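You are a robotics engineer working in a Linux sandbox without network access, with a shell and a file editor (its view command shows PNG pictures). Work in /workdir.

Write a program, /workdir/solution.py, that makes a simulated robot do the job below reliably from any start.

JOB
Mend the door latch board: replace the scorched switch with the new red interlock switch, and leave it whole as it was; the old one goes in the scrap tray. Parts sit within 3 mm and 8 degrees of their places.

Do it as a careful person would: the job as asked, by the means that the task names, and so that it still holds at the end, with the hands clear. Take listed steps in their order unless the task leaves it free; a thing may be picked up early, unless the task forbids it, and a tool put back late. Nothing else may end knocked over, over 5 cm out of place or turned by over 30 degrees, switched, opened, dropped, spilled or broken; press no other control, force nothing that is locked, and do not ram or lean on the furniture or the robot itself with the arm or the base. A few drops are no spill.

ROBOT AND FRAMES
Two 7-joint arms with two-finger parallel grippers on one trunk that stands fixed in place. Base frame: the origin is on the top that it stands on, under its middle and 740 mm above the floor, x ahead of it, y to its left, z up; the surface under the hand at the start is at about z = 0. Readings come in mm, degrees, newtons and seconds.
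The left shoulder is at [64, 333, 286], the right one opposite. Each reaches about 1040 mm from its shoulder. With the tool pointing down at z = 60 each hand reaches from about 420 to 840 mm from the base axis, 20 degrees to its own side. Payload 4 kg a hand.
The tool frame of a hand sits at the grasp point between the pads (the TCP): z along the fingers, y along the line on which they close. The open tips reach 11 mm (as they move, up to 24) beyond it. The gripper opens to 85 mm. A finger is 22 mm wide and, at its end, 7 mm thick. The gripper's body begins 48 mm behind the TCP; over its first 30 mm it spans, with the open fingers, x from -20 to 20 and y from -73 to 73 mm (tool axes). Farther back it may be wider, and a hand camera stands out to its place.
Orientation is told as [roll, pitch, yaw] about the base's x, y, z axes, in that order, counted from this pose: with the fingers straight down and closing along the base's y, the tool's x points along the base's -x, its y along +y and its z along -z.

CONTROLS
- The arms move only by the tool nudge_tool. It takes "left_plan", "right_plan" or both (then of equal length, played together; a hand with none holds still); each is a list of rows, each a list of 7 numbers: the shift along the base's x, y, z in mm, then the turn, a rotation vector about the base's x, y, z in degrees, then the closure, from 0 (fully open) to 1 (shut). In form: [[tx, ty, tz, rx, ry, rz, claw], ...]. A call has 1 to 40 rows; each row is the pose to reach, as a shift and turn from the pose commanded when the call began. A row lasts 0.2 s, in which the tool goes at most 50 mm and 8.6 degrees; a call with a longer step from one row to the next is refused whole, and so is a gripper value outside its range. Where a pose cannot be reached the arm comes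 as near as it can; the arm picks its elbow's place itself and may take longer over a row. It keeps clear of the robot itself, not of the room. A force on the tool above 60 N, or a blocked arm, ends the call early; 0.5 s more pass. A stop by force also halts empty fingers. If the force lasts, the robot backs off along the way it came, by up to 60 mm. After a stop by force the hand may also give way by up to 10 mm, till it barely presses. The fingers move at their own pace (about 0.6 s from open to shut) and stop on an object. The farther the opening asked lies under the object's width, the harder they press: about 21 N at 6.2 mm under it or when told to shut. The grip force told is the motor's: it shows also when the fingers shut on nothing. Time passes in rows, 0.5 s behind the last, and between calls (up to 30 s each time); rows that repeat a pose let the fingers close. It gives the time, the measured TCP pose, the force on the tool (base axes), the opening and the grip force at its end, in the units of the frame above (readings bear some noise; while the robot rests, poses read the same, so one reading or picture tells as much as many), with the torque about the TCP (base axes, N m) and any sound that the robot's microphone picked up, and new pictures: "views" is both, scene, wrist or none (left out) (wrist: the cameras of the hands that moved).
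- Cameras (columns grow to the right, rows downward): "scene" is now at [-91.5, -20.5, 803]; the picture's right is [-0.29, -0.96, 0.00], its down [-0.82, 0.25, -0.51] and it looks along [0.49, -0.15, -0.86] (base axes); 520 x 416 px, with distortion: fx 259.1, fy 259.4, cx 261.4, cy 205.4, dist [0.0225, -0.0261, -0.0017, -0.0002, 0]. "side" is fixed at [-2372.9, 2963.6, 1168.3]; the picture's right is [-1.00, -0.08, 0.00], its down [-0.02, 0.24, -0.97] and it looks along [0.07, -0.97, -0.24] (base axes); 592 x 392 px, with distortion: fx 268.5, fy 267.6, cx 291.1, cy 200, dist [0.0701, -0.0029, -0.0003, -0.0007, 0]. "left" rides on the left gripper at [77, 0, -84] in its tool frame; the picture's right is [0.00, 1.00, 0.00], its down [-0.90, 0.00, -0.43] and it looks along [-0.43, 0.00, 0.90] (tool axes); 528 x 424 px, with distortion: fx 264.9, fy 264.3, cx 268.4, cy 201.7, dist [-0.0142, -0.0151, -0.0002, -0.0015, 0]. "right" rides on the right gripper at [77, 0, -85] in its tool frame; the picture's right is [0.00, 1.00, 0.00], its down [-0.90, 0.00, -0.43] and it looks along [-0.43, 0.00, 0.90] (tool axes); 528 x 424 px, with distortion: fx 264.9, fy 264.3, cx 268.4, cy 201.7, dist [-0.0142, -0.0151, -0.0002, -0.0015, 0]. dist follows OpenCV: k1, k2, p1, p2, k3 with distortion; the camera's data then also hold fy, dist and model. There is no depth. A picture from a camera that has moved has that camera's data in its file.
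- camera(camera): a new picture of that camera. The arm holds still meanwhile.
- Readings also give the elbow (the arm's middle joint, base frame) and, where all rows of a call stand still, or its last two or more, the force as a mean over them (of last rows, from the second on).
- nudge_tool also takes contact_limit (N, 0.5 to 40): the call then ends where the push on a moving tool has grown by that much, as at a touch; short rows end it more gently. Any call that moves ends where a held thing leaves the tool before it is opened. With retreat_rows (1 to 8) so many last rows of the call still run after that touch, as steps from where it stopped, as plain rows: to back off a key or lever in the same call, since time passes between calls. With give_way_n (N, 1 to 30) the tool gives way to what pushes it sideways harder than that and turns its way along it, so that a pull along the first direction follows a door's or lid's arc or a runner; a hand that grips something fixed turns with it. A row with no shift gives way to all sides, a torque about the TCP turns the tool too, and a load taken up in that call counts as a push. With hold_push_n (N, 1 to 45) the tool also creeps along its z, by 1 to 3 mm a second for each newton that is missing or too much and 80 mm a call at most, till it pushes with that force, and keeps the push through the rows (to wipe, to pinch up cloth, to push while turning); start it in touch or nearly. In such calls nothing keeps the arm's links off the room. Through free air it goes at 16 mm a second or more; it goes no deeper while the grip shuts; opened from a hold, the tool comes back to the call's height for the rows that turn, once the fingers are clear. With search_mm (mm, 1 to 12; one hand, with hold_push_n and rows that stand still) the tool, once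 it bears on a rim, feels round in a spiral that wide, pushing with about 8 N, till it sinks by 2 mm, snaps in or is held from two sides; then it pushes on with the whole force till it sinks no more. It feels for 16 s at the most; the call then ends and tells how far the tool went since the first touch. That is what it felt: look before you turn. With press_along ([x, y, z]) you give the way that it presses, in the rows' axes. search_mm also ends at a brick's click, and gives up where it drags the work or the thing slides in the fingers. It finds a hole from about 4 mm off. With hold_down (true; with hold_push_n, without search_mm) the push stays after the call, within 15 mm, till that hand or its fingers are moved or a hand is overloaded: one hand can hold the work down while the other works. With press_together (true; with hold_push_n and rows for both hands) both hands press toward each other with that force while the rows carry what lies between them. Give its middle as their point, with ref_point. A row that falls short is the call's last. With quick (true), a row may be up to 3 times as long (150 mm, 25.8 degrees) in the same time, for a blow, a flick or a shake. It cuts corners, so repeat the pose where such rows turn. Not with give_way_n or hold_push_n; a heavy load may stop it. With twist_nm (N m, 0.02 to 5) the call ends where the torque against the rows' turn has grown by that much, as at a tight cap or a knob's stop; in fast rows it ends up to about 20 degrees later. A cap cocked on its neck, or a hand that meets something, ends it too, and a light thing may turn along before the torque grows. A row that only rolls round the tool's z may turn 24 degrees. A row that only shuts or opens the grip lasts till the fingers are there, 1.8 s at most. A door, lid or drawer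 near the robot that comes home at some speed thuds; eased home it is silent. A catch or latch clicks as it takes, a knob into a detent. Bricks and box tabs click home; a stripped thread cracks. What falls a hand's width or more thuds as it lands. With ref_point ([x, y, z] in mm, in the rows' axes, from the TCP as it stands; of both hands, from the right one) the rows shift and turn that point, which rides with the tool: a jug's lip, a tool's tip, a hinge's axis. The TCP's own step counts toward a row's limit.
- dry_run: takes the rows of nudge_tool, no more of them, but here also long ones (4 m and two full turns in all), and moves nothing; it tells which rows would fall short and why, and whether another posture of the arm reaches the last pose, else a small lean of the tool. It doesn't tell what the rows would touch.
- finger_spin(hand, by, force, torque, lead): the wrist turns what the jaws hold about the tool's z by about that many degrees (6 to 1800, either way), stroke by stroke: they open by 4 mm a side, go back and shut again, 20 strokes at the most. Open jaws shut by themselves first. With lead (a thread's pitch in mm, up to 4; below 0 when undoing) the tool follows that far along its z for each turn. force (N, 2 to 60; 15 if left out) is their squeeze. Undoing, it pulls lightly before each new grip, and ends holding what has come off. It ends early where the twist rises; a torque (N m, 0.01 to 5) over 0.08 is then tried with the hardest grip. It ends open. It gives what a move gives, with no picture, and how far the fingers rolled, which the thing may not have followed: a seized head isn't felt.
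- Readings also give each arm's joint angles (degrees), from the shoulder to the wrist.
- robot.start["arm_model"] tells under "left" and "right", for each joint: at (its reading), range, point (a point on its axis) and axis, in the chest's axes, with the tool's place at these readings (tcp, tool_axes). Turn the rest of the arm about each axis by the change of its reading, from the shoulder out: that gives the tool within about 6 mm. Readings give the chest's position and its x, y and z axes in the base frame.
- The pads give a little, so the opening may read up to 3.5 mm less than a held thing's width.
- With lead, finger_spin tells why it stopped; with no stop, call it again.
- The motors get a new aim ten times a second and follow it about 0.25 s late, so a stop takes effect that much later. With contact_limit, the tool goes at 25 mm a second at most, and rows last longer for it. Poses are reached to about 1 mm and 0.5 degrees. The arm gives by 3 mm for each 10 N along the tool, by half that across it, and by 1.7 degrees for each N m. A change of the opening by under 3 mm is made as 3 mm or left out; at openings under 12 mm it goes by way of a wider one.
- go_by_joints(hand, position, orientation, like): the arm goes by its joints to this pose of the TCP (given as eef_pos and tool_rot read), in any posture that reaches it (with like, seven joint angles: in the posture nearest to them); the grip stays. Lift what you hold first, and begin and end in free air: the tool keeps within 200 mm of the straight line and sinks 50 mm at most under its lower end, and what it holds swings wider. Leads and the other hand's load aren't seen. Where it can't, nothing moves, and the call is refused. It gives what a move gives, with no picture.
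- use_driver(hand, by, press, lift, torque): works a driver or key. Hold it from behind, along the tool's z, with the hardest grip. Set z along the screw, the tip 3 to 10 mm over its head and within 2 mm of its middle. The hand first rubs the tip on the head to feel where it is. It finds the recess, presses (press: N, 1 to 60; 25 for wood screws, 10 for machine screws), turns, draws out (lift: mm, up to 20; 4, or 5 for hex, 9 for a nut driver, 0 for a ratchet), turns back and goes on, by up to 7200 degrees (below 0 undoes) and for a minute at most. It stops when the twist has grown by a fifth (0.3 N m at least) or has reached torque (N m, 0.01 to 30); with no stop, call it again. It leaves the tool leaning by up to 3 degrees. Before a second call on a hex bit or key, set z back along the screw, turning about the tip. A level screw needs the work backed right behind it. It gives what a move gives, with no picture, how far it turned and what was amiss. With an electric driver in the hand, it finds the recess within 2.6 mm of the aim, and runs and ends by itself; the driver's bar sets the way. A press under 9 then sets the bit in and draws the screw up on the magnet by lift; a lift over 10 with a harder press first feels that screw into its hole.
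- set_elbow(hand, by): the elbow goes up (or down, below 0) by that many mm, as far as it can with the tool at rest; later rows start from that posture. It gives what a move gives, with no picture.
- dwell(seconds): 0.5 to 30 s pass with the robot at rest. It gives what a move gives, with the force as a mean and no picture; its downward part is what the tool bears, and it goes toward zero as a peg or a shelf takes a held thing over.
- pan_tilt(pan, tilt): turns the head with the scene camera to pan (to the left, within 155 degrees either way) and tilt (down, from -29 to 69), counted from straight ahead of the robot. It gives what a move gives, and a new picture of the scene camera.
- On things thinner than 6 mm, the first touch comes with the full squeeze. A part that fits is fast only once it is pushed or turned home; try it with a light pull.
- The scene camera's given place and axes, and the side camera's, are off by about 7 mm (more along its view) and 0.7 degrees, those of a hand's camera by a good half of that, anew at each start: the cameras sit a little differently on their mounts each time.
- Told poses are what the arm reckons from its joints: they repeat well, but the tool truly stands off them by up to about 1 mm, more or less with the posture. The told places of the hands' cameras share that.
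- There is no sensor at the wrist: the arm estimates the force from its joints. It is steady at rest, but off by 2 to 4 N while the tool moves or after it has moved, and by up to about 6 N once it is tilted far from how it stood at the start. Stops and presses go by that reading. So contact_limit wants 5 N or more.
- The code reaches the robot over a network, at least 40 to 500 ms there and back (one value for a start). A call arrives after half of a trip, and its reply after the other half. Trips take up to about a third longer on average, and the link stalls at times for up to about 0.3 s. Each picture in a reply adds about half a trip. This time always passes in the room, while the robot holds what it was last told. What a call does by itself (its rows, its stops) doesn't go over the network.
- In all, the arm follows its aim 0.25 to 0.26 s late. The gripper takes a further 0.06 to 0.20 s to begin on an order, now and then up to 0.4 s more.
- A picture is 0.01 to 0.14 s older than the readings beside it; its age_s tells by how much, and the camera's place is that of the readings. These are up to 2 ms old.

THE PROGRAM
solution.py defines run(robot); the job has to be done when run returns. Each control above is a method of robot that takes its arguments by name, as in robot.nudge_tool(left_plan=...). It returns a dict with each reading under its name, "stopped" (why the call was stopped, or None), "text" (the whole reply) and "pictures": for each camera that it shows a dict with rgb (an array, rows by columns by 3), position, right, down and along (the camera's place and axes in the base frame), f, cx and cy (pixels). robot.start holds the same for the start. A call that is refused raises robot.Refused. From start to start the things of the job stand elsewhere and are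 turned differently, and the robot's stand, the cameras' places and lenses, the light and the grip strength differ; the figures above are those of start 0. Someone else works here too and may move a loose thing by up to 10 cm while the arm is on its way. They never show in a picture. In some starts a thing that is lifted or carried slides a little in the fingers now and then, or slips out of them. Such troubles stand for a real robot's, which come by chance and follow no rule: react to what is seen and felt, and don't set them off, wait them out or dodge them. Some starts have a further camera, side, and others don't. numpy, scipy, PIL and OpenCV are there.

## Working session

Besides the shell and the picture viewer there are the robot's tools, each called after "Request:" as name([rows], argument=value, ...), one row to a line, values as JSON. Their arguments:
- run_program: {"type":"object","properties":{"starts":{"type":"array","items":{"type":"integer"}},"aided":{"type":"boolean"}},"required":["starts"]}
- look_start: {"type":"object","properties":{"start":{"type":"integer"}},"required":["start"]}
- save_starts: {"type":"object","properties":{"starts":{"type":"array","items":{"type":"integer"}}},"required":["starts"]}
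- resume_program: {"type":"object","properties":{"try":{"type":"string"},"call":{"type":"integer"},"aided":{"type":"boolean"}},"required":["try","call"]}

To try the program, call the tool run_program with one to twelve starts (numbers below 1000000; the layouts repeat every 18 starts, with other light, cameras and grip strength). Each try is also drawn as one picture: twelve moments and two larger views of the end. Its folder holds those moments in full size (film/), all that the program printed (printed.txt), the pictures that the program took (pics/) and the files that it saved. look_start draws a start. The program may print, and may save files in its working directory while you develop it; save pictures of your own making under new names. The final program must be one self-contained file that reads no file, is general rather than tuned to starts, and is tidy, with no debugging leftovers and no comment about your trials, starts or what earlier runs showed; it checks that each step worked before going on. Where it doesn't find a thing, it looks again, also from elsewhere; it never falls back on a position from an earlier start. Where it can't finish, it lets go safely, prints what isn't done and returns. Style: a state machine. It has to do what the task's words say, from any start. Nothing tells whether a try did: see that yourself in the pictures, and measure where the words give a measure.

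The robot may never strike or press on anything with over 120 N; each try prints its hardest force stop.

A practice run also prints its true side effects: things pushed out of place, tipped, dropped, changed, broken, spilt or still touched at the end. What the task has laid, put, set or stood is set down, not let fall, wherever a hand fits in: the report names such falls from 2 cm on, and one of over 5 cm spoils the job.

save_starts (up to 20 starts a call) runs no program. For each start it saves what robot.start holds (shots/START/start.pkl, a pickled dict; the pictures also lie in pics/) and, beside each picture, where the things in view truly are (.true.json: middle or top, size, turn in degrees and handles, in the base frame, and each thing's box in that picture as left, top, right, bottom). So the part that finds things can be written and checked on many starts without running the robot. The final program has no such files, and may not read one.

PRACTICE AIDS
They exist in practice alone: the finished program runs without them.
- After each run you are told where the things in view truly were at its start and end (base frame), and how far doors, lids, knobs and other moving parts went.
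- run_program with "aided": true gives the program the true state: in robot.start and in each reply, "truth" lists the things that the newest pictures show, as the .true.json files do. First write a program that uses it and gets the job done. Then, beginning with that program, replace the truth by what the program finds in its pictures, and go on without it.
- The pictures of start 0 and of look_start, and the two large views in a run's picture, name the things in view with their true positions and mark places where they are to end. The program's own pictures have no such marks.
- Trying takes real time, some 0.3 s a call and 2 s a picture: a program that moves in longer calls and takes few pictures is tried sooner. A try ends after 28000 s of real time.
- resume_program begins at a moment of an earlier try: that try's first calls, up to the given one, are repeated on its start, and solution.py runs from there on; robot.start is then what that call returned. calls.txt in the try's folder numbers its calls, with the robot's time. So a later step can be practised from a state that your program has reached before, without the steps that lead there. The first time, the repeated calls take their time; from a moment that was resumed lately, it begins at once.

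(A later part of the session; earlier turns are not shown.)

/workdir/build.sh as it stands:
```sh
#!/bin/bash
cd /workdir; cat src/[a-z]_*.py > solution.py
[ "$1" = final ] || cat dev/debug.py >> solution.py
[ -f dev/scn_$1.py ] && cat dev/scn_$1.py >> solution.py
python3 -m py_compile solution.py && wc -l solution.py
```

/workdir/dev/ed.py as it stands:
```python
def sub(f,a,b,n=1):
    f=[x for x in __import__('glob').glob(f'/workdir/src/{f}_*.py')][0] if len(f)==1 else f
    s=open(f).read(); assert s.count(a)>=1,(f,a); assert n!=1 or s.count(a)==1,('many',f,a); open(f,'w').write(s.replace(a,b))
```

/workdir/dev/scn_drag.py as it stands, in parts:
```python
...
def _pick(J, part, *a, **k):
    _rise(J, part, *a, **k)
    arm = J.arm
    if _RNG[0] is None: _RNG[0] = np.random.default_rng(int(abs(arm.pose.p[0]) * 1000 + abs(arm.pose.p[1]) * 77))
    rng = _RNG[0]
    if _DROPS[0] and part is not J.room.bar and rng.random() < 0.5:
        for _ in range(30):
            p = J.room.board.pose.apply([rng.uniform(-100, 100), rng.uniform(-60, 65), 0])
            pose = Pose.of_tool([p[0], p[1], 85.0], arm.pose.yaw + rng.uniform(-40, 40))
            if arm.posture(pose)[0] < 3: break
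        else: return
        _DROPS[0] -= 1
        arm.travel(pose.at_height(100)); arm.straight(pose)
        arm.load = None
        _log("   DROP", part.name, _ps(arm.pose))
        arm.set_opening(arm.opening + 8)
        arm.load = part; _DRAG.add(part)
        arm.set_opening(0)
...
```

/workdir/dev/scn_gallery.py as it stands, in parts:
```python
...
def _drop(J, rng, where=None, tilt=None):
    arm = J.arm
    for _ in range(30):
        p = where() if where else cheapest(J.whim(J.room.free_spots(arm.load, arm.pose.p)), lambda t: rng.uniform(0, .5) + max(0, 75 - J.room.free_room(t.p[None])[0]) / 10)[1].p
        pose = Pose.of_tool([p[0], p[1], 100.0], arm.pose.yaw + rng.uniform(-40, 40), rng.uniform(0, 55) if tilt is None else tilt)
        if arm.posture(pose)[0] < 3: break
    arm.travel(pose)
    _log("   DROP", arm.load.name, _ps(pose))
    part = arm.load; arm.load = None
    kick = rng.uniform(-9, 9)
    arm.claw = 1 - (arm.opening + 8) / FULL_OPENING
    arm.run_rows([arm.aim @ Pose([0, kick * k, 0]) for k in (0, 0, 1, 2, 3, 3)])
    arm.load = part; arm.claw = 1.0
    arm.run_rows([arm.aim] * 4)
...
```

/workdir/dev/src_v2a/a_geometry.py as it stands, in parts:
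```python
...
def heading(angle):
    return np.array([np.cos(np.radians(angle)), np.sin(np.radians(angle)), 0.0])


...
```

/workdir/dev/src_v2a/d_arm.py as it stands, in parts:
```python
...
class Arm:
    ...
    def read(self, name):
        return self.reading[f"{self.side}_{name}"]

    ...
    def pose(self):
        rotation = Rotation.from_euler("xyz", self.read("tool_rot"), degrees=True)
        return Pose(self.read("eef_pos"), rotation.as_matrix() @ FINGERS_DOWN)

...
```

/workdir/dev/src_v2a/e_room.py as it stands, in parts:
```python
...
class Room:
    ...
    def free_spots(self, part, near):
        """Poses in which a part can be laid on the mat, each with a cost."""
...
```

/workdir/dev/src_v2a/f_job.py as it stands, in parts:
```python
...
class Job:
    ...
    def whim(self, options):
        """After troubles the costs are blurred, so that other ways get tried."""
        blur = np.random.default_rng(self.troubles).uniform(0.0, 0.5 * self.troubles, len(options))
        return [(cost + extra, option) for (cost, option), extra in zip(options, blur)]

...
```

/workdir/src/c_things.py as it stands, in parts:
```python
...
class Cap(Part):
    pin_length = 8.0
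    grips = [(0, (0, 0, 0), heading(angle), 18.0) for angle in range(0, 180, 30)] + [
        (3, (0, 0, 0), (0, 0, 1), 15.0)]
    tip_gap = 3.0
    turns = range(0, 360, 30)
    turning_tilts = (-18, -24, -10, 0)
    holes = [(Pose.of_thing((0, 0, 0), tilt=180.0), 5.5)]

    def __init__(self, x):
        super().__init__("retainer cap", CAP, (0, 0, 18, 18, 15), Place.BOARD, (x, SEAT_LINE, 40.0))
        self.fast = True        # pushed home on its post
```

View /workdir/view/a.png

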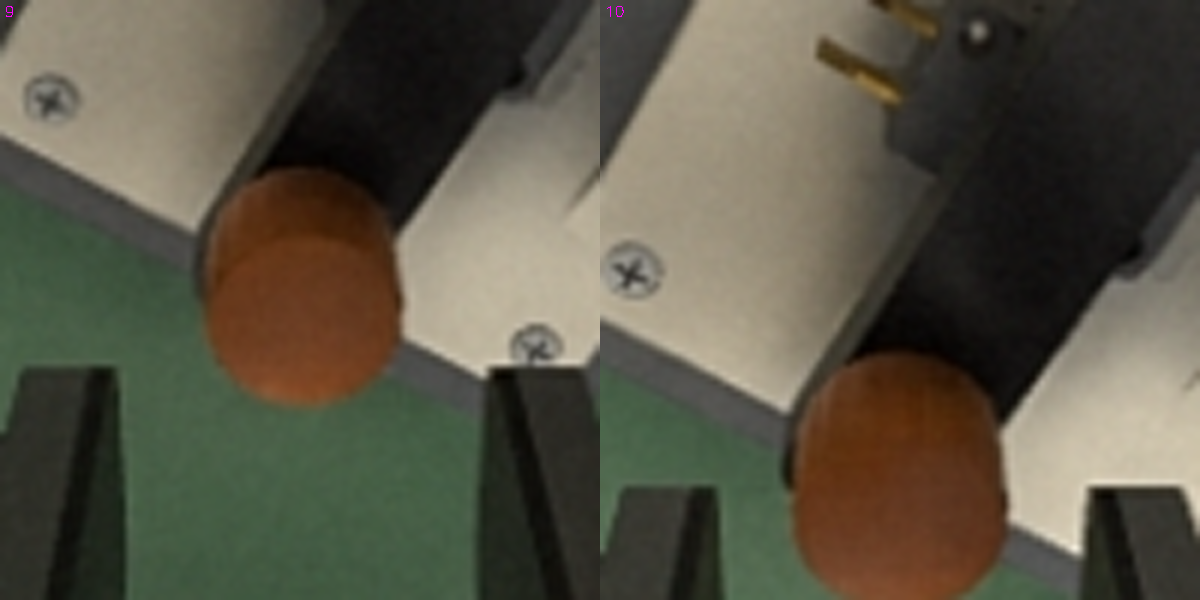

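```bash
cd /workdir && python3 - <<'E'
exec(open('dev/ed.py').read())
sub('c','''    grips = [(0, (0, 0, 0), heading(angle), 18.0) for angle in range(0, 180, 30)] + [
        (3, (0, 0, 0), (0, 0, 1), 15.0)]
''','''    grips = [(3, (0, 0, 0), (0, 0, 1), 15.0)] + [      # held across its corners it rolls a little
        (2 * (angle % 90 == 0), (0, 0, 0), heading(angle), 18.0) for angle in range(0, 180, 30)]
''')
sub('dev/scn_gallery.py','J.whim(J.room.free_spots(arm.load, arm.pose.p))','J.room.free_spots(arm.load, arm.pose.p)')
sub('dev/scn_drag.py','arm.load = part; _DRAG.add(part)','arm.load = part')
sub('dev/scn_drag.py','part is not J.room.bar and rng.random() < 0.5','rng.random() < (0.25 if part is J.room.bar else 0.5)')
E
./build.sh drag
```

```text
1890 solution.py
```

Request:
run_program(starts=[7,9,4,13,15,16,17,3], aided=true)

```text
start 7: the program ran to its end; ended at 857 s after 390 calls; force stops 0; side effects: none; picture: runs/032_start7/film.png
truly, at the start (base frame, mm): latch board middle [365.0, -272.0, 24.0], turned -56.0 degrees; grey monitor switch middle [347.0, -237.0, 24.0], turned -56.0 degrees; red interlock switch middle [180.0, -230.0, 5.0], turned -8.0 degrees; blue sensing switch middle [392.0, -303.0, 24.0], turned -56.0 degrees; keeper bar middle [365.0, -272.0, 34.0], turned -56.0 degrees; retainer cap middle [327.0, -216.0, 47.0], turned -56.0 degrees; retainer cap middle [404.0, -328.0, 47.0], turned -56.0 degrees; scorched switch middle [369.0, -270.0, 24.0], turned -56.0 degrees; scrap top [511.0, -387.0, 4.0], turned -45.0 degrees; leaflet middle [481.0, -50.0, 133.0], turned -57.0 degrees; scrap tray middle [511.0, -387.0, 12.0], turned -45.0 degrees
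truly, at the end (base frame, mm): latch board middle [365.0, -272.0, 24.0], turned -56.0 degrees; grey monitor switch middle [347.0, -237.0, 24.0], turned -56.0 degrees; red interlock switch middle [369.0, -270.0, 24.0], turned -55.0 degrees; blue sensing switch middle [392.0, -303.0, 24.0], turned -56.0 degrees; keeper bar middle [365.0, -272.0, 34.0], turned -56.0 degrees; retainer cap middle [327.0, -216.0, 47.0], turned -67.0 degrees; retainer cap middle [404.0, -328.0, 47.0], turned -54.0 degrees; scorched switch middle [519.0, -386.0, 9.0], turned -44.0 degrees; scrap top [511.0, -387.0, 4.0], turned -45.0 degrees; leaflet middle [481.0, -50.0, 133.0], turned -57.0 degrees; scrap tray middle [511.0, -387.0, 12.0], turned -45.0 degrees
FIT_CAP: the retainer cap slipped out of the fingers
SET_RIGHT: the retainer cap slipped out of the fingers
FIT_CAP: the retainer cap slipped out of the fingers
The latch board is mended.

start 9: the program ran to its end; ended at 912 s after 498 calls; force stops 0; side effects: none; picture: runs/032_start9/film.png
truly, at the start (base frame, mm): latch board middle [232.0, 191.0, 24.0], turned -52.0 degrees; grey monitor switch middle [212.0, 224.0, 24.0], turned -52.0 degrees; red interlock switch middle [65.0, 176.0, 5.0], turned -77.0 degrees; blue sensing switch middle [260.0, 160.0, 24.0], turned -52.0 degrees; keeper bar middle [232.0, 190.0, 34.0], turned -52.0 degrees; retainer cap middle [190.0, 244.0, 47.0], turned -52.0 degrees; retainer cap middle [273.0, 137.0, 47.0], turned -52.0 degrees; scorched switch middle [236.0, 192.0, 24.0], turned -52.0 degrees; scrap top [187.0, -35.0, 4.0], turned -90.0 degrees; leaflet middle [491.0, 239.0, 133.0], turned -94.0 degrees; scrap tray middle [187.0, -35.0, 12.0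], turned -90.0 degrees
truly, at the end (base frame, mm): latch board middle [232.0, 191.0, 24.0], turned -53.0 degrees; grey monitor switch middle [212.0, 224.0, 24.0], turned -53.0 degrees; red interlock switch middle [236.0, 192.0, 24.0], turned -53.0 degrees; blue sensing switch middle [260.0, 160.0, 24.0], turned -52.0 degrees; keeper bar middle [232.0, 191.0, 34.0], turned -53.0 degrees; retainer cap middle [190.0, 245.0, 47.0], turned 39.0 degrees; retainer cap middle [273.0, 137.0, 47.0], turned -53.0 degrees; scorched switch middle [195.0, -32.0, 9.0], turned -60.0 degrees; scrap top [187.0, -35.0, 4.0], turned -90.0 degrees; leaflet middle [491.0, 239.0, 133.0], turned -94.0 degrees; scrap tray middle [187.0, -35.0, 12.0], turned -90.0 degrees
REMOVE_CAP: the retainer cap slipped out of the fingers
SET_RIGHT: the retainer cap is not where it was
SET_RIGHT: the fingers did not get hold of the retainer cap
SET_RIGHT: the retainer cap slipped out of the fingers
SET_RIGHT: the retainer cap slipped out of the fingers
SET_RIGHT: the retainer cap had to be moved first
EXAMINE: the retainer cap cannot be made out
SET_RIGHT: the retainer cap is not where it was
EXAMINE: the retainer cap cannot be made out
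EXAMINE: the retainer cap cannot be made out
EXAMINE: the retainer cap cannot be made out
FIT_BAR: the keeper bar is not where it was
SET_RIGHT: the keeper bar is not where it was
The latch board is mended.

start 4: the program ran to its end; ended at 662 s after 340 calls; force stops 0; side effects: none; picture: runs/032_start4/film.png
truly, at the start (base frame, mm): latch board middle [305.0, -338.0, 24.0], turned 7.0 degrees; grey monitor switch middle [266.0, -338.0, 24.0], turned 7.0 degrees; red interlock switch middle [371.0, -205.0, 5.0], turned 54.0 degrees; blue sensing switch middle [346.0, -329.0, 24.0], turned 7.0 degrees; keeper bar middle [305.0, -338.0, 34.0], turned 7.0 degrees; retainer cap middle [373.0, -330.0, 47.0], turned 7.0 degrees; scorched switch middle [306.0, -333.0, 24.0], turned 7.0 degrees; scrap top [511.0, -387.0, 4.0], turned -45.0 degrees; leaflet middle [529.0, -47.0, 133.0], turned -45.0 degrees; scrap tray middle [511.0, -387.0, 12.0], turned -45.0 degrees
truly, at the end (base frame, mm): latch board middle [305.0, -338.0, 24.0], turned 6.0 degrees; grey monitor switch middle [266.0, -338.0, 24.0], turned 6.0 degrees; red interlock switch middle [306.0, -334.0, 24.0], turned 6.0 degrees; blue sensing switch middle [346.0, -329.0, 24.0], turned 6.0 degrees; keeper bar middle [305.0, -338.0, 34.0], turned 6.0 degrees; retainer cap middle [237.0, -345.0, 47.0], turned 8.0 degrees; retainer cap middle [373.0, -330.0, 47.0], turned -36.0 degrees; scorched switch middle [515.0, -385.0, 13.0], turned 47.0 degrees; scrap top [511.0, -387.0, 4.0], turned -45.0 degrees; scrap tray middle [511.0, -387.0, 12.0], turned -45.0 degrees; leaflet middle [529.0, -47.0, 133.0], turned -45.0 degrees
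REMOVE_CAP: the retainer cap slipped out of the fingers
SCRAP_OLD: the scorched switch slipped out of the fingers
FIT_CAP: the retainer cap slipped out of the fingers
The latch board is mended.

start 13: the program ran to its end; ended at 785 s after 351 calls; force stops 0; side effects: none; picture: runs/032_start13/film.png
truly, at the start (base frame, mm): latch board middle [28.0, 164.0, 24.0], turned -49.0 degrees; red interlock switch middle [187.0, 351.0, 5.0], turned -26.0 degrees; keeper bar middle [28.0, 164.0, 34.0], turned -49.0 degrees; retainer cap middle [-17.0, 215.0, 47.0], turned -49.0 degrees; retainer cap middle [72.0, 112.0, 47.0], turned -49.0 degrees; scrap top [238.0, 36.0, 4.0], turned -23.0 degrees; leaflet middle [487.0, 220.0, 133.0], turned -97.0 degrees; scrap tray middle [238.0, 36.0, 12.0], turned -23.0 degrees
truly, at the end (base frame, mm): latch board middle [28.0, 164.0, 24.0], turned -49.0 degrees; grey monitor switch middle [6.0, 196.0, 24.0], turned -48.0 degrees; red interlock switch middle [187.0, 351.0, 5.0], turned -26.0 degrees; blue sensing switch middle [58.0, 135.0, 24.0], turned -49.0 degrees; keeper bar middle [27.0, 164.0, 34.0], turned -49.0 degrees; retainer cap middle [164.0, 161.0, 8.0], turned -55.0 degrees; retainer cap middle [40.0, 191.0, 28.0], turned -64.0 degrees; scorched switch middle [32.0, 166.0, 24.0], turned -51.0 degrees; scrap top [238.0, 36.0, 4.0], turned -23.0 degrees; scrap tray middle [238.0, 36.0, 12.0], turned -23.0 degrees; leaflet middle [487.0, 220.0, 133.0], turned -97.0 degrees
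REMOVE_CAP: the retainer cap slipped out of the fingers
REMOVE_CAP: the retainer cap slipped out of the fingers
SET_RIGHT: the retainer cap had to be moved first
SET_RIGHT: the retainer cap had to be moved first
SET_RIGHT: the retainer cap had to be moved first
SET_RIGHT: the retainer cap had to be moved first
SET_RIGHT: the right arm cannot go to [  9. 218. 100.]
SET_RIGHT: the right arm cannot go to [  9. 218. 100.]
SET_RIGHT: the retainer cap had to be moved first
SET_RIGHT: the retainer cap had to be moved first
SET_RIGHT: the retainer cap had to be moved first
SET_RIGHT: the retainer cap had to be moved first
SET_RIGHT: the retainer cap had to be moved first
SET_RIGHT: the retainer cap had to be moved first
Not done: the retainer cap is not on the board; the retainer cap is not on the board; the red interlock switch is not on the board; the scorched switch is not in the scrap tray

start 15: the program ran to its end; ended at 681 s after 307 calls; force stops 0; side effects: none; picture: runs/032_start15/film.png
truly, at the start (base frame, mm): latch board middle [227.0, -3.0, 24.0], turned -83.0 degrees; grey monitor switch middle [227.0, 36.0, 24.0], turned -83.0 degrees; red interlock switch middle [201.0, 232.0, 5.0], turned -25.0 degrees; blue sensing switch middle [236.0, -43.0, 24.0], turned -83.0 degrees; keeper bar middle [227.0, -3.0, 34.0], turned -83.0 degrees; retainer cap middle [220.0, 65.0, 47.0], turned -83.0 degrees; retainer cap middle [235.0, -70.0, 47.0], turned -83.0 degrees; scorched switch middle [232.0, -3.0, 24.0], turned -83.0 degrees; scrap top [237.0, -185.0, 4.0], turned -90.0 degrees; leaflet middle [486.0, -3.0, 133.0], turned -89.0 degrees; scrap tray middle [237.0, -185.0, 12.0], turned -90.0 degrees
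truly, at the end (base frame, mm): latch board middle [227.0, -3.0, 24.0], turned -83.0 degrees; grey monitor switch middle [227.0, 36.0, 24.0], turned -83.0 degrees; red interlock switch middle [232.0, -3.0, 24.0], turned -83.0 degrees; blue sensing switch middle [236.0, -43.0, 24.0], turned -83.0 degrees; keeper bar middle [227.0, -3.0, 34.0], turned -83.0 degrees; retainer cap middle [219.0, 65.0, 47.0], turned -86.0 degrees; retainer cap middle [235.0, -70.0, 47.0], turned -82.0 degrees; scorched switch middle [233.0, -190.0, 9.0], turned -60.0 degrees; scrap top [237.0, -185.0, 4.0], turned -90.0 degrees; scrap tray middle [237.0, -185.0, 12.0], turned -90.0 degrees; leaflet middle [486.0, -3.0, 133.0], turned -89.0 degrees
REMOVE_CAP: the retainer cap slipped out of the fingers
SET_RIGHT: the retainer cap slipped out of the fingers
EXAMINE: the retainer cap cannot be made out
SCRAP_OLD: the scorched switch slipped out of the fingers
The latch board is mended.

start 16: the program ran to its end; ended at 539 s after 300 calls; force stops 0; side effects: none; picture: runs/032_start16/film.png
truly, at the start (base frame, mm): latch board middle [222.0, 47.0, 24.0], turned -16.0 degrees; blue sensing switch middle [263.0, 39.0, 24.0], turned -16.0 degrees; keeper bar middle [222.0, 47.0, 34.0], turned -16.0 degrees; retainer cap middle [288.0, 28.0, 47.0], turned -16.0 degrees; leaflet middle [475.0, 138.0, 133.0], turned -79.0 degrees; scrap tray middle [237.0, -185.0, 12.0], turned -90.0 degrees
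truly, at the end (base frame, mm): latch board middle [222.0, 47.0, 24.0], turned -16.0 degrees; grey monitor switch middle [186.0, 61.0, 24.0], turned -16.0 degrees; red interlock switch middle [225.0, 50.0, 24.0], turned -16.0 degrees; blue sensing switch middle [263.0, 39.0, 24.0], turned -16.0 degrees; keeper bar middle [222.0, 47.0, 34.0], turned -15.0 degrees; retainer cap middle [157.0, 65.0, 47.0], turned -18.0 degrees; retainer cap middle [288.0, 28.0, 47.0], turned -15.0 degrees; scorched switch middle [243.0, -184.0, 9.0], turned -60.0 degrees; scrap top [237.0, -185.0, 4.0], turned -90.0 degrees; leaflet middle [475.0, 138.0, 133.0], turned -79.0 degrees; scrap tray middle [237.0, -185.0, 12.0], turned -90.0 degrees
REMOVE_BAR: the keeper bar slipped out of the fingers
SET_RIGHT: the keeper bar slipped out of the fingers
SCRAP_OLD: the scorched switch slipped out of the fingers
The latch board is mended.

start 17: the program ran to its end; ended at 485 s after 261 calls; force stops 0; side effects: none; picture: runs/032_start17/film.png
truly, at the start (base frame, mm): latch board middle [219.0, 16.0, 24.0], turned -68.0 degrees; red interlock switch middle [248.0, 183.0, 5.0], turned 78.0 degrees; keeper bar middle [219.0, 16.0, 34.0], turned -68.0 degrees; retainer cap middle [194.0, 79.0, 47.0], turned -68.0 degrees; retainer cap middle [245.0, -47.0, 47.0], turned -68.0 degrees; scrap top [237.0, -185.0, 4.0], turned -90.0 degrees; leaflet middle [516.0, -16.0, 133.0], turned -84.0 degrees; scrap tray middle [237.0, -185.0, 12.0], turned -90.0 degrees
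truly, at the end (base frame, mm): latch board middle [219.0, 16.0, 24.0], turned -68.0 degrees; grey monitor switch middle [209.0, 53.0, 24.0], turned -68.0 degrees; red interlock switch middle [224.0, 16.0, 24.0], turned -67.0 degrees; blue sensing switch middle [239.0, -21.0, 24.0], turned -68.0 degrees; keeper bar middle [219.0, 16.0, 34.0], turned -68.0 degrees; retainer cap middle [194.0, 79.0, 47.0], turned -67.0 degrees; retainer cap middle [245.0, -47.0, 47.0], turned 65.0 degrees; scorched switch middle [244.0, -184.0, 9.0], turned -60.0 degrees; scrap top [237.0, -185.0, 4.0], turned -90.0 degrees; scrap tray middle [237.0, -185.0, 12.0], turned -90.0 degrees; leaflet middle [516.0, -16.0, 133.0], turned -84.0 degrees
REMOVE_CAP: the retainer cap slipped out of the fingers
SET_RIGHT: the retainer cap slipped out of the fingers
SET_RIGHT: the retainer cap slipped out of the fingers
The latch board is mended.

start 3: the program ran to its end; ended at 712 s after 372 calls; force stops 0; side effects: none; picture: runs/032_start3/film.png
truly, at the start (base frame, mm): latch board middle [301.0, -131.0, 24.0], turned -41.0 degrees; grey monitor switch middle [274.0, -103.0, 24.0], turned -41.0 degrees; blue sensing switch middle [335.0, -155.0, 24.0], turned -41.0 degrees; keeper bar middle [301.0, -131.0, 34.0], turned -41.0 degrees; retainer cap middle [352.0, -176.0, 47.0], turned -41.0 degrees; scorched switch middle [305.0, -129.0, 24.0], turned -41.0 degrees; scrap top [440.0, -317.0, 4.0], turned -45.0 degrees; leaflet middle [490.0, -5.0, 133.0], turned -53.0 degrees; scrap tray middle [440.0, -317.0, 12.0], turned -45.0 degrees
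truly, at the end (base frame, mm): latch board middle [301.0, -131.0, 24.0], turned -41.0 degrees; grey monitor switch middle [274.0, -103.0, 24.0], turned -41.0 degrees; red interlock switch middle [304.0, -129.0, 24.0], turned -41.0 degrees; blue sensing switch middle [335.0, -155.0, 24.0], turned -41.0 degrees; keeper bar middle [301.0, -132.0, 34.0], turned -41.0 degrees; retainer cap middle [205.0, -214.0, 8.0], turned 122.0 degrees; scrap top [440.0, -317.0, 4.0], turned -45.0 degrees; leaflet middle [490.0, -5.0, 133.0], turned -53.0 degrees; scrap tray middle [440.0, -317.0, 12.0], turned -45.0 degrees
REMOVE_CAP: the retainer cap slipped out of the fingers
SET_RIGHT: the left arm cannot go to [ 290. -259.  150.]
REMOVE_CAP: the retainer cap slipped out of the fingers
SET_RIGHT: the retainer cap slipped out of the fingers
SCRAP_OLD: the scorched switch found no footing
FIT_SWITCH: the red interlock switch slipped out of the fingers
FIT_SWITCH: the red interlock switch had to be moved first
FIT_SWITCH: the red interlock switch had to be moved first
FIT_CAP: no hand can reach the retainer cap
FIT_CAP: no hand can reach the retainer cap
FIT_CAP: no hand can reach the retainer cap
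FIT_CAP: no hand can reach the retainer cap
FIT_CAP: no hand can reach the retainer cap
FIT_CAP: no hand can reach the retainer cap
FIT_CAP: no hand can reach the retainer cap
FIT_CAP: no hand can reach the retainer cap
FIT_CAP: no hand can reach the retainer cap
FIT_CAP: no hand can reach the retainer cap
FIT_CAP: no hand can reach the retainer cap
FIT_CAP: no hand can reach the retainer cap
FIT_CAP: no hand can reach the retainer cap
FIT_CAP: no hand can reach the retainer cap
Not done: the retainer cap is not on the board; the retainer cap is not on the board
```

```bash
cd /workdir; ls; ls runs | tail -20; wc -l src/*; grep -n "DROP\|EXAM\|!!" runs/032_start3/log.txt | cut -c1-200
```

```text
__pycache__
build.sh
dev
pics
runs
shots
solution.py
src
start0
view
031_start31
031_start32
031_start33
031_start34
031_start35
031_start36
031_start37
031_start38
031_start39
031_start40
031_start41
031_start42
032_start13
032_start15
032_start16
032_start17
032_start3
032_start4
032_start7
032_start9
  123 src/a_geometry.py
  229 src/b_seeing.py
  309 src/c_things.py
  370 src/d_arm.py
  194 src/e_room.py
  553 src/f_job.py
 1778 total
55:   DROP retainer cap [265.2 -49.3  85. ] y15.6 t0.2
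58:!! the retainer cap slipped out of the fingers
77:    EXAM v015 retainer cap c=[280.9 -25.    7.5] up=[ 0. -0. -1.] LOOSE sup=0.81 truth c=[280.0, -25.0, 8.0] tilt=180 err=1.0
94:!! the left arm cannot go to [ 290. -259.  150.]
117:    EXAM v024 retainer cap c=[ 254.9 -335.4    8.9] up=[-0.  1. -0.] LOOSE sup=0.78 truth c=[254.0, -336.0, 9.0] tilt=90 err=1.1
153:    EXAM v032 retainer cap c=[ 205.4 -214.2    7.5] up=[-0. -0.  1.] LOOSE sup=0.88 truth c=[205.0, -214.0, 8.0] tilt=0 err=0.7
170:   DROP retainer cap [ 329.2 -122.1   84.4] y21.2 t0.0
173:!! the retainer cap slipped out of the fingers
192:    EXAM v039 retainer cap c=[ 328.1 -121.7   28.4] up=[-0.02  0.01  1.  ] LOOSE sup=0.67 truth c=[328.0, -122.0, 27.0] tilt=0 err=1.5
209:   DROP retainer cap [ 213.7 -127.    84.9] y64.9 t0.1
212:!! the retainer cap slipped out of the fingers
231:    EXAM v046 retainer cap c=[ 205.3 -214.2    7.5] up=[ 0. -0.  1.] LOOSE sup=0.86 truth c=[205.0, -214.0, 8.0] tilt=0 err=0.6
270:!! the scorched switch found no footing
315:!! the red interlock switch slipped out of the fingers
334:    EXAM v066 red interlock switch c=[ 293.  -213.5    5.2] up=[-0. -0.  1.] LOOSE sup=0.69 truth c=[296.0, -216.0, 5.0] tilt=0 err=3.9
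346:!! the red interlock switch had to be moved first
365:    EXAM v072 red interlock switch c=[ 273.3 -200.7    5.2] up=[-0. -0.  1.] LOOSE sup=0.73 truth c=[276.0, -204.0, 5.0] tilt=0 err=4.2
377:!! the red interlock switch had to be moved first
396:    EXAM v078 red interlock switch c=[ 292.8 -220.7    6.8] up=[-0.22 -0.    0.98] LOOSE sup=0.74 truth c=[295.0, -224.0, 5.0] tilt=0 err=4.4
427:    EXAM v086 red interlock switch c=[221.3   7.3   5.2] up=[-0.  0.  1.] LOOSE sup=0.78 truth c=[225.0, 6.0, 5.0] tilt=0 err=3.9
485:!! no hand can reach the retainer cap
489:!! no hand can reach the retainer cap
493:!! no hand can reach the retainer cap
497:!! no hand can reach the retainer cap
501:!! no hand can reach the retainer cap
505:!! no hand can reach the retainer cap
509:!! no hand can reach the retainer cap
513:!! no hand can reach the retainer cap
517:!! no hand can reach the retainer cap
521:!! no hand can reach the retainer cap
525:!! no hand can reach the retainer cap
529:!! no hand can reach the retainer cap
533:!! no hand can reach the retainer cap
537:!! no hand can reach the retainer cap
```

```bash
cd /workdir; cat src/a_*.py src/b_*.py
```

```text
"""Mends the microwave door latch board.

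The two retainer caps and the keeper bar are taken off and laid aside, the scorched
switch goes into the scrap tray, the red switch goes onto its pins, and bar and caps
are put back. Everything is found with the hand cameras. One arm works at a time while
the other stands folded over its base. Lengths are in mm, angles in degrees.
"""
import contextlib
import copy
import itertools
from dataclasses import dataclass, replace
from enum import Enum, auto
from typing import Callable

import cv2
import numpy as np
from scipy.optimize import least_squares
from scipy.spatial.transform import Rotation


class Trouble(Exception):
    """A step did not work; the job looks at things afresh and goes on from there."""


class OutOfReach(Trouble):
    """An arm found no posture or no way for a pose; it has touched nothing."""


# --------------------------------------------------------------------------- geometry

UP = np.array([0.0, 0.0, 1.0])
FINGERS_DOWN = np.diag([-1.0, 1.0, -1.0])
FULL_OPENING = 85.3
TIP_REACH = 24.4            # nearly shut fingertips beyond the TCP
PAD_HALF_WIDTH = 11.0


def first(pair):
    return pair[0]


def wrap(angle):
    return (angle + 180.0) % 360.0 - 180.0


def turn(vector):
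    return Rotation.from_rotvec(vector, degrees=True).as_matrix()


def turn_vector(matrix):
    return Rotation.from_matrix(matrix).as_rotvec(degrees=True)


def heading(angle):
    return np.array([np.cos(np.radians(angle)), np.sin(np.radians(angle)), 0.0])


def bearing(vector):
    return np.degrees(np.arctan2(vector[1], vector[0]))


def flat_distance(a, b):
    return np.linalg.norm((np.asarray(a) - b)[..., :2], axis=-1)


def flat_grid(xs, ys, z):
    return np.array([(x, y, z) for x in xs for y in ys], float)


class Pose:
    """A place p and axes R. Yaw is about the vertical, tilt about the pose's own y."""

    def __init__(self, p=(0.0, 0.0, 0.0), R=None):
        self.p = np.array(p, float)
        self.R = np.eye(3) if R is None else R

    @classmethod
    def of_thing(cls, p, yaw=0.0, tilt=0.0):
        return cls(p, turn([0, 0, yaw]) @ turn([0, tilt, 0]))

    @classmethod
    def of_tool(cls, p, yaw, tilt=0.0):
        return cls(p, cls.of_thing(p, yaw, tilt).R @ FINGERS_DOWN)

    def __matmul__(self, other):
        return Pose(self.apply(other.p), self.R @ other.R)

    def apply(self, points):
        return np.asarray(points, float) @ self.R.T + self.p

    def local(self, points):
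        return (np.asarray(points, float) - self.p) @ self.R

    def inverse(self):
        return Pose(-self.p @ self.R, self.R.T)

    def shifted(self, shift):
        return Pose(self.p + shift, self.R)

    def turned(self, yaw):
        return Pose(self.p, turn(yaw * UP) @ self.R)

    def at_height(self, z):
        return Pose([self.p[0], self.p[1], z], self.R)

    def toward(self, other, share):
        rotation = turn(share * turn_vector(other.R @ self.R.T))
        return Pose(self.p + share * (other.p - self.p), rotation @ self.R)

    def apart(self, other):
        """The distance and the angle to another pose."""
        return np.linalg.norm(other.p - self.p), np.linalg.norm(turn_vector(other.R @ self.R.T))

    def is_near(self, other, distance, angle):
        return np.all(np.less(self.apart(other), (distance, angle)))

    @property
    def yaw(self):
        return bearing(self.R[:, 1]) - 90.0

    @property
    def tilt(self):
        return np.degrees(np.arctan(-self.R[2, 0] / self.R[2, 2]))


# ----------------------------------------------------------------------------- seeing

MAT_COLOUR = np.array([0.726, 1.0, 0.86], np.float32)      # the green mat in white light
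COLOURS = {     # bounds on log(red / green), log(blue / green) and log(brightness)
    "green": ((-0.7, -0.45, -9), (-0.15, 0.05, 9)),
    "white": ((-0.14, -0.25, 0.0), (0.16, 0.2, 9)),
    "dark": ((-0.14, -0.25, -9), (0.2, 0.35, -0.1)),
    "yellow": ((-0.05, -3.0, -9), (0.36, -0.5, 9)),
    "gold": ((-0.05, -3.0, -9), (0.45, -0.28, 9)),
    "orange": ((0.36, -3.0, -9), (3.0, -0.26, 9)),
    "red": ((0.25, -0.26, -9), (3.0, 0.4, 9)),
    "sooty": ((-0.03, -0.42, -9), (3.0, 0.3, 0.05)),
    "blue": ((-3.0, 0.25, -9), (0.0, 3.0, 9)),
}


class View:
    """One picture of a hand camera, balanced on the mat's colour."""

    def __init__(self, picture, tool, opening, mount):
        axes = np.array([picture["right"], picture["down"], picture["along"]]).T
        self.camera = Pose(picture["position"], Rotation.from_matrix(axes).as_matrix()) @ mount
        self.tool = tool
        self.focal = np.array([picture["f"], picture.get("fy", picture["f"])])
        self.centre = np.array([picture["cx"], picture["cy"]])
        self.distortion = picture.get("dist", np.zeros(5))
        self.clear = np.ones(picture["rgb"].shape[:2], np.float32)
        for finger in finger_corners(opening):
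            self.hide(tool.apply(finger))
        rgb = cv2.GaussianBlur(picture["rgb"].astype(np.float32), (0, 0), 0.7) + 4.0
        self.rgb = rgb / self.mat_colour(rgb) * MAT_COLOUR
        red, green, blue = np.log(self.rgb).transpose(2, 0, 1)
        self.tones = np.dstack([red - green, blue - green, green])

    def mat_colour(self, rgb):
        """The mat is the greenest wide thing in a picture."""
        pixels = rgb[::3, ::3][self.clear[::3, ::3] > 0]
        greenness = np.log(pixels[:, 1] / pixels[:, 0])
        mat = pixels[np.abs(greenness - np.percentile(greenness, 88) + 0.03) < 0.08]
        return np.median(mat, axis=0)

    def project(self, points, camera=None):
        local = (camera or self.camera).local(points)
        x, y = np.moveaxis(local[..., :2] / np.maximum(local[..., 2:], 10.0), -1, 0)
        k1, k2, p1, p2, k3 = self.distortion
        r2 = np.minimum(x * x + y * y, 2.0)
        gain = 1 + r2 * (k1 + r2 * (k2 + r2 * k3)) + 2 * (p1 * y + p2 * x) * (r2 < 2.0)
        return np.stack([x * gain + p2 * r2, y * gain + p1 * r2], axis=-1) * self.focal + self.centre

    def hide(self, corners, margin=3):
        """Leaves out of account what the convex solid with these corners covers."""
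        hull = cv2.convexHull(np.clip(self.project(corners), -9999, 9999).astype(np.int32))
        cv2.fillConvexPoly(self.clear, hull, 0.0)
        cv2.polylines(self.clear, [hull], True, 0.0, 2 * margin)

    def without(self, solids):
        """This view with some more solids hidden."""
        view = copy.copy(self)
        view.clear = self.clear.copy()
        for corners in solids:
            view.hide(corners)
        return view

    def shows_hole(self, face, radius):
        """Above 0 if a face, which looks along its z, is uneven round its middle; 0 if unseen."""
        sight = face.local(self.camera.p)
        if sight[2] < 0.25 * np.linalg.norm(sight):
            return 0.0
        across = Pose.of_thing((0, 0, 0), bearing(sight))
        lines = (face @ across).apply(radius * flat_grid((-0.25, 0, 0.25), np.linspace(-1, 1, 11), 0))
        shades = np.log(sample(self.rgb[..., 0], self.project(lines)) + 0.01).reshape(3, -1)
        return min(shades.std(axis=1).mean(), 0.3) - 0.06

    def colour(self, name):
        low, high = COLOURS[name]
        return cv2.inRange(self.tones, low, high).astype(np.float32) / 255.0

    def votes(self, colour, pixels):
        """At each pixel 1 for the colour, -1 for another and 0 where nothing is seen."""
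        return sample((2.0 * self.colour(colour) - 1.0) * self.clear, pixels)

    def share(self, colour, points):
        """How much of what is seen at these points has the colour."""
        pixels = self.project(points)
        seen = sample(self.clear, pixels)
        return (sample(self.colour(colour), pixels) * seen).sum() / max(seen.sum(), 1.0)


def finger_corners(opening):
    """The corners of convex solids that hold the fingers and the palm, in the tool frame."""
    gap = opening / 2.0 + 1.0
    tip = TIP_REACH - 13.5 * (opening / FULL_OPENING) ** 2.5
    finger = [(11, gap, tip), (11, gap + 6, tip), (13, gap, tip - 65), (13, gap + 22, tip - 42)]
    link = [(15, gap + 8, tip - 45), (15, gap + 26, tip - 42), (20, 12, -70), (20, 66, -75)]
    solids = [[(x * front, y * side, z) for x, y, z in corners for front in (-1, 1)]
              for corners in (finger, link) for side in (-1, 1)]
    return np.array(solids, float)


def sample(image, pixels, interpolation=cv2.INTER_LINEAR):
    """The picture's values at these pixels; 0 outside it."""
    grid = np.clip(pixels, -9, 9999).astype(np.float32)
    return cv2.remap(image, grid if grid.ndim == 3 else grid[None], None,
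                     interpolation).reshape(grid.shape[:-1])


def grid_points(centre, radius, step, z):
    """A level square lattice; rows run along y, columns along x."""
    offsets = np.arange(-int(radius / step), int(radius / step) + 1) * step
    x, y = np.meshgrid(centre[0] + offsets, centre[1] + offsets)
    return np.dstack([x, y, np.full_like(x, z)])


def inside(points, rectangle):
    x_low, x_high, y_low, y_high = rectangle
    x, y = points[..., 0], points[..., 1]
    return (x >= x_low) & (x <= x_high) & (y >= y_low) & (y <= y_high)


@dataclass(frozen=True)
class Patch:
    """A level area of a thing or round it that has a colour, or with weight < 0 has not."""
    colour: str
    weight: float
    rectangle: tuple
    hole: tuple = (1, 0, 1, 0)

    def covers(self, points):
        return inside(points, self.rectangle) & ~inside(points, self.hole)


def spot(views, shape, centre, radius, floor=0.0, allowed=None):
    """The best match of a shape's colour pattern, seen from above: its score and its pose."""
    reach = max(np.hypot(*np.abs(patch.rectangle).reshape(2, 2).max(1)) for patch in shape.patches)
    points = grid_points(centre, radius + reach, shape.grain, floor + shape.pattern_height)
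    pixels = [view.project(points) for view in views]
    seen = np.maximum(sum(sample(view.clear, at) for view, at in zip(views, pixels)), 1.0)
    votes = {colour: sum(view.votes(colour, at) for view, at in zip(views, pixels)) / seen
             for colour in {patch.colour for patch in shape.patches}}
    barred = flat_distance(points, centre) > radius
    if allowed:
        barred |= ~allowed(points)
    best = (-np.inf, None)
    for yaw in shape.search_yaws:
        local = Pose.of_thing((0, 0, 0), yaw).local(grid_points((0, 0), reach, shape.grain, 0))
        score = 0.0
        for patch in shape.patches:
            kernel = patch.covers(local).astype(np.float32)
            score += cv2.filter2D(votes[patch.colour], -1, kernel * patch.weight / kernel.sum())
        score[barred] = -np.inf
        index = np.unravel_index(score.argmax(), score.shape)
        if score[index] > best[0]:
            best = (score[index], Pose.of_thing(points[index] - shape.pattern_height * UP, yaw))
    return best


class Outline:
    """Points along a shape's silhouette in a view, and the picture's edge next to each."""

    def __init__(self, view, shape, pose, camera, reach):
        self.view = view
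        corners = view.project(pose.apply(shape.corners), camera)
        hull = cv2.convexHull(corners.astype(np.float32), returnPoints=False).ravel()
        hull = np.r_[hull, hull[0]]
        sides = np.diff(corners[hull], axis=0)
        run = np.r_[0.0, np.cumsum(np.linalg.norm(sides, axis=1))]
        marks = np.linspace(0.0, run[-1], 201)[1:-1]
        points = np.stack([np.interp(marks, run, column) for column in shape.corners[hull].T], axis=1)
        normals = sides[np.searchsorted(run, marks) - 1] @ [[0, -1], [1, 0]]
        normals /= np.linalg.norm(normals, axis=1, keepdims=True)
        pixels = view.project(pose.apply(points), camera)
        seen = sample(view.clear, pixels) > 0.99

        across = np.arange(-reach - 1.0, reach + 1.01, 0.25)
        lines = pixels[:, None] + across[:, None] * normals[:, None]
        profiles = sample(shape.contrast(view), lines, cv2.INTER_CUBIC)
        unhidden = sample(view.clear, lines) > 0.99
        fall = (profiles[:, :-4] - profiles[:, 4:]) * unhidden[:, :-4] * unhidden[:, 4:]
        peak = np.clip(fall.argmax(axis=1), 2, fall.shape[1] - 3)
        before, top, after = (fall[np.arange(len(peak)), peak + k] for k in (-2, 0, 2))
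        offset = across[peak + 2] + 0.25 * (before - after) / np.minimum(before - 2 * top + after, -1e-6)
        found = seen & (top > shape.least_edge) & (top >= np.maximum(before, after))

        self.seen = points[seen]
        self.points, self.normals = points[found], normals[found]
        self.edges = (pixels + offset[:, None] * normals)[found]

    def misses(self, pose, camera):
        """By how many pixels the silhouette lies outside the edges."""
        return ((self.view.project(pose.apply(self.points), camera) - self.edges) * self.normals).sum(1)


@dataclass
class Fit:
    pose: Pose
    mount: Pose         # the correction found for the camera's place
    support: float      # the share of the visible silhouette that lies on an edge


def fit_outline(views, shape, pose, spread, axes=np.eye(3), mount_spread=(0,) * 6, reaches=(8, 4, 2, 2)):
    """Shifts and turns a shape, about `axes` and within `spread`, till it matches the views."""
    scale = np.r_[spread, mount_spread, 0.4]
    free = np.flatnonzero(scale)

    def unpack(values):
        change = np.zeros(len(scale))
        change[free] = values * scale[free]
        moved = Pose(pose.p + axes @ change[:3], turn(axes @ change[3:6]) @ pose.R)
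        return moved, Pose(change[6:9], turn(change[9:12])), change[12]

    def misses(values):
        moved, mount, swell = unpack(values)
        return np.concatenate([line.misses(moved, line.view.camera @ mount) + swell for line in lines])

    values = np.zeros(len(free))
    for reach in reaches:
        moved, mount, _ = unpack(values)
        lines = [Outline(view, shape, moved, view.camera @ mount, reach) for view in views]
        values = least_squares(lambda v: np.r_[misses(v), v * np.r_[np.full(len(v) - 1, 0.3), 1.0]],
                               values, loss="cauchy", f_scale=0.2 * reach, max_nfev=25).x
    seen = np.vstack([line.seen for line in lines])
    met = np.vstack([line.points for line in lines])[np.abs(misses(values)) < 0.8]
    support = len(met) / max(len(seen), 40)
    if shape.ends_from:
        ends_met, ends_seen = ((np.abs(points[:, 0]) > shape.ends_from).sum() for points in (met, seen))
        support = min(support, 0.25 + ends_met / max(ends_seen, 6))
    return Fit(*unpack(values)[:2], support)
```

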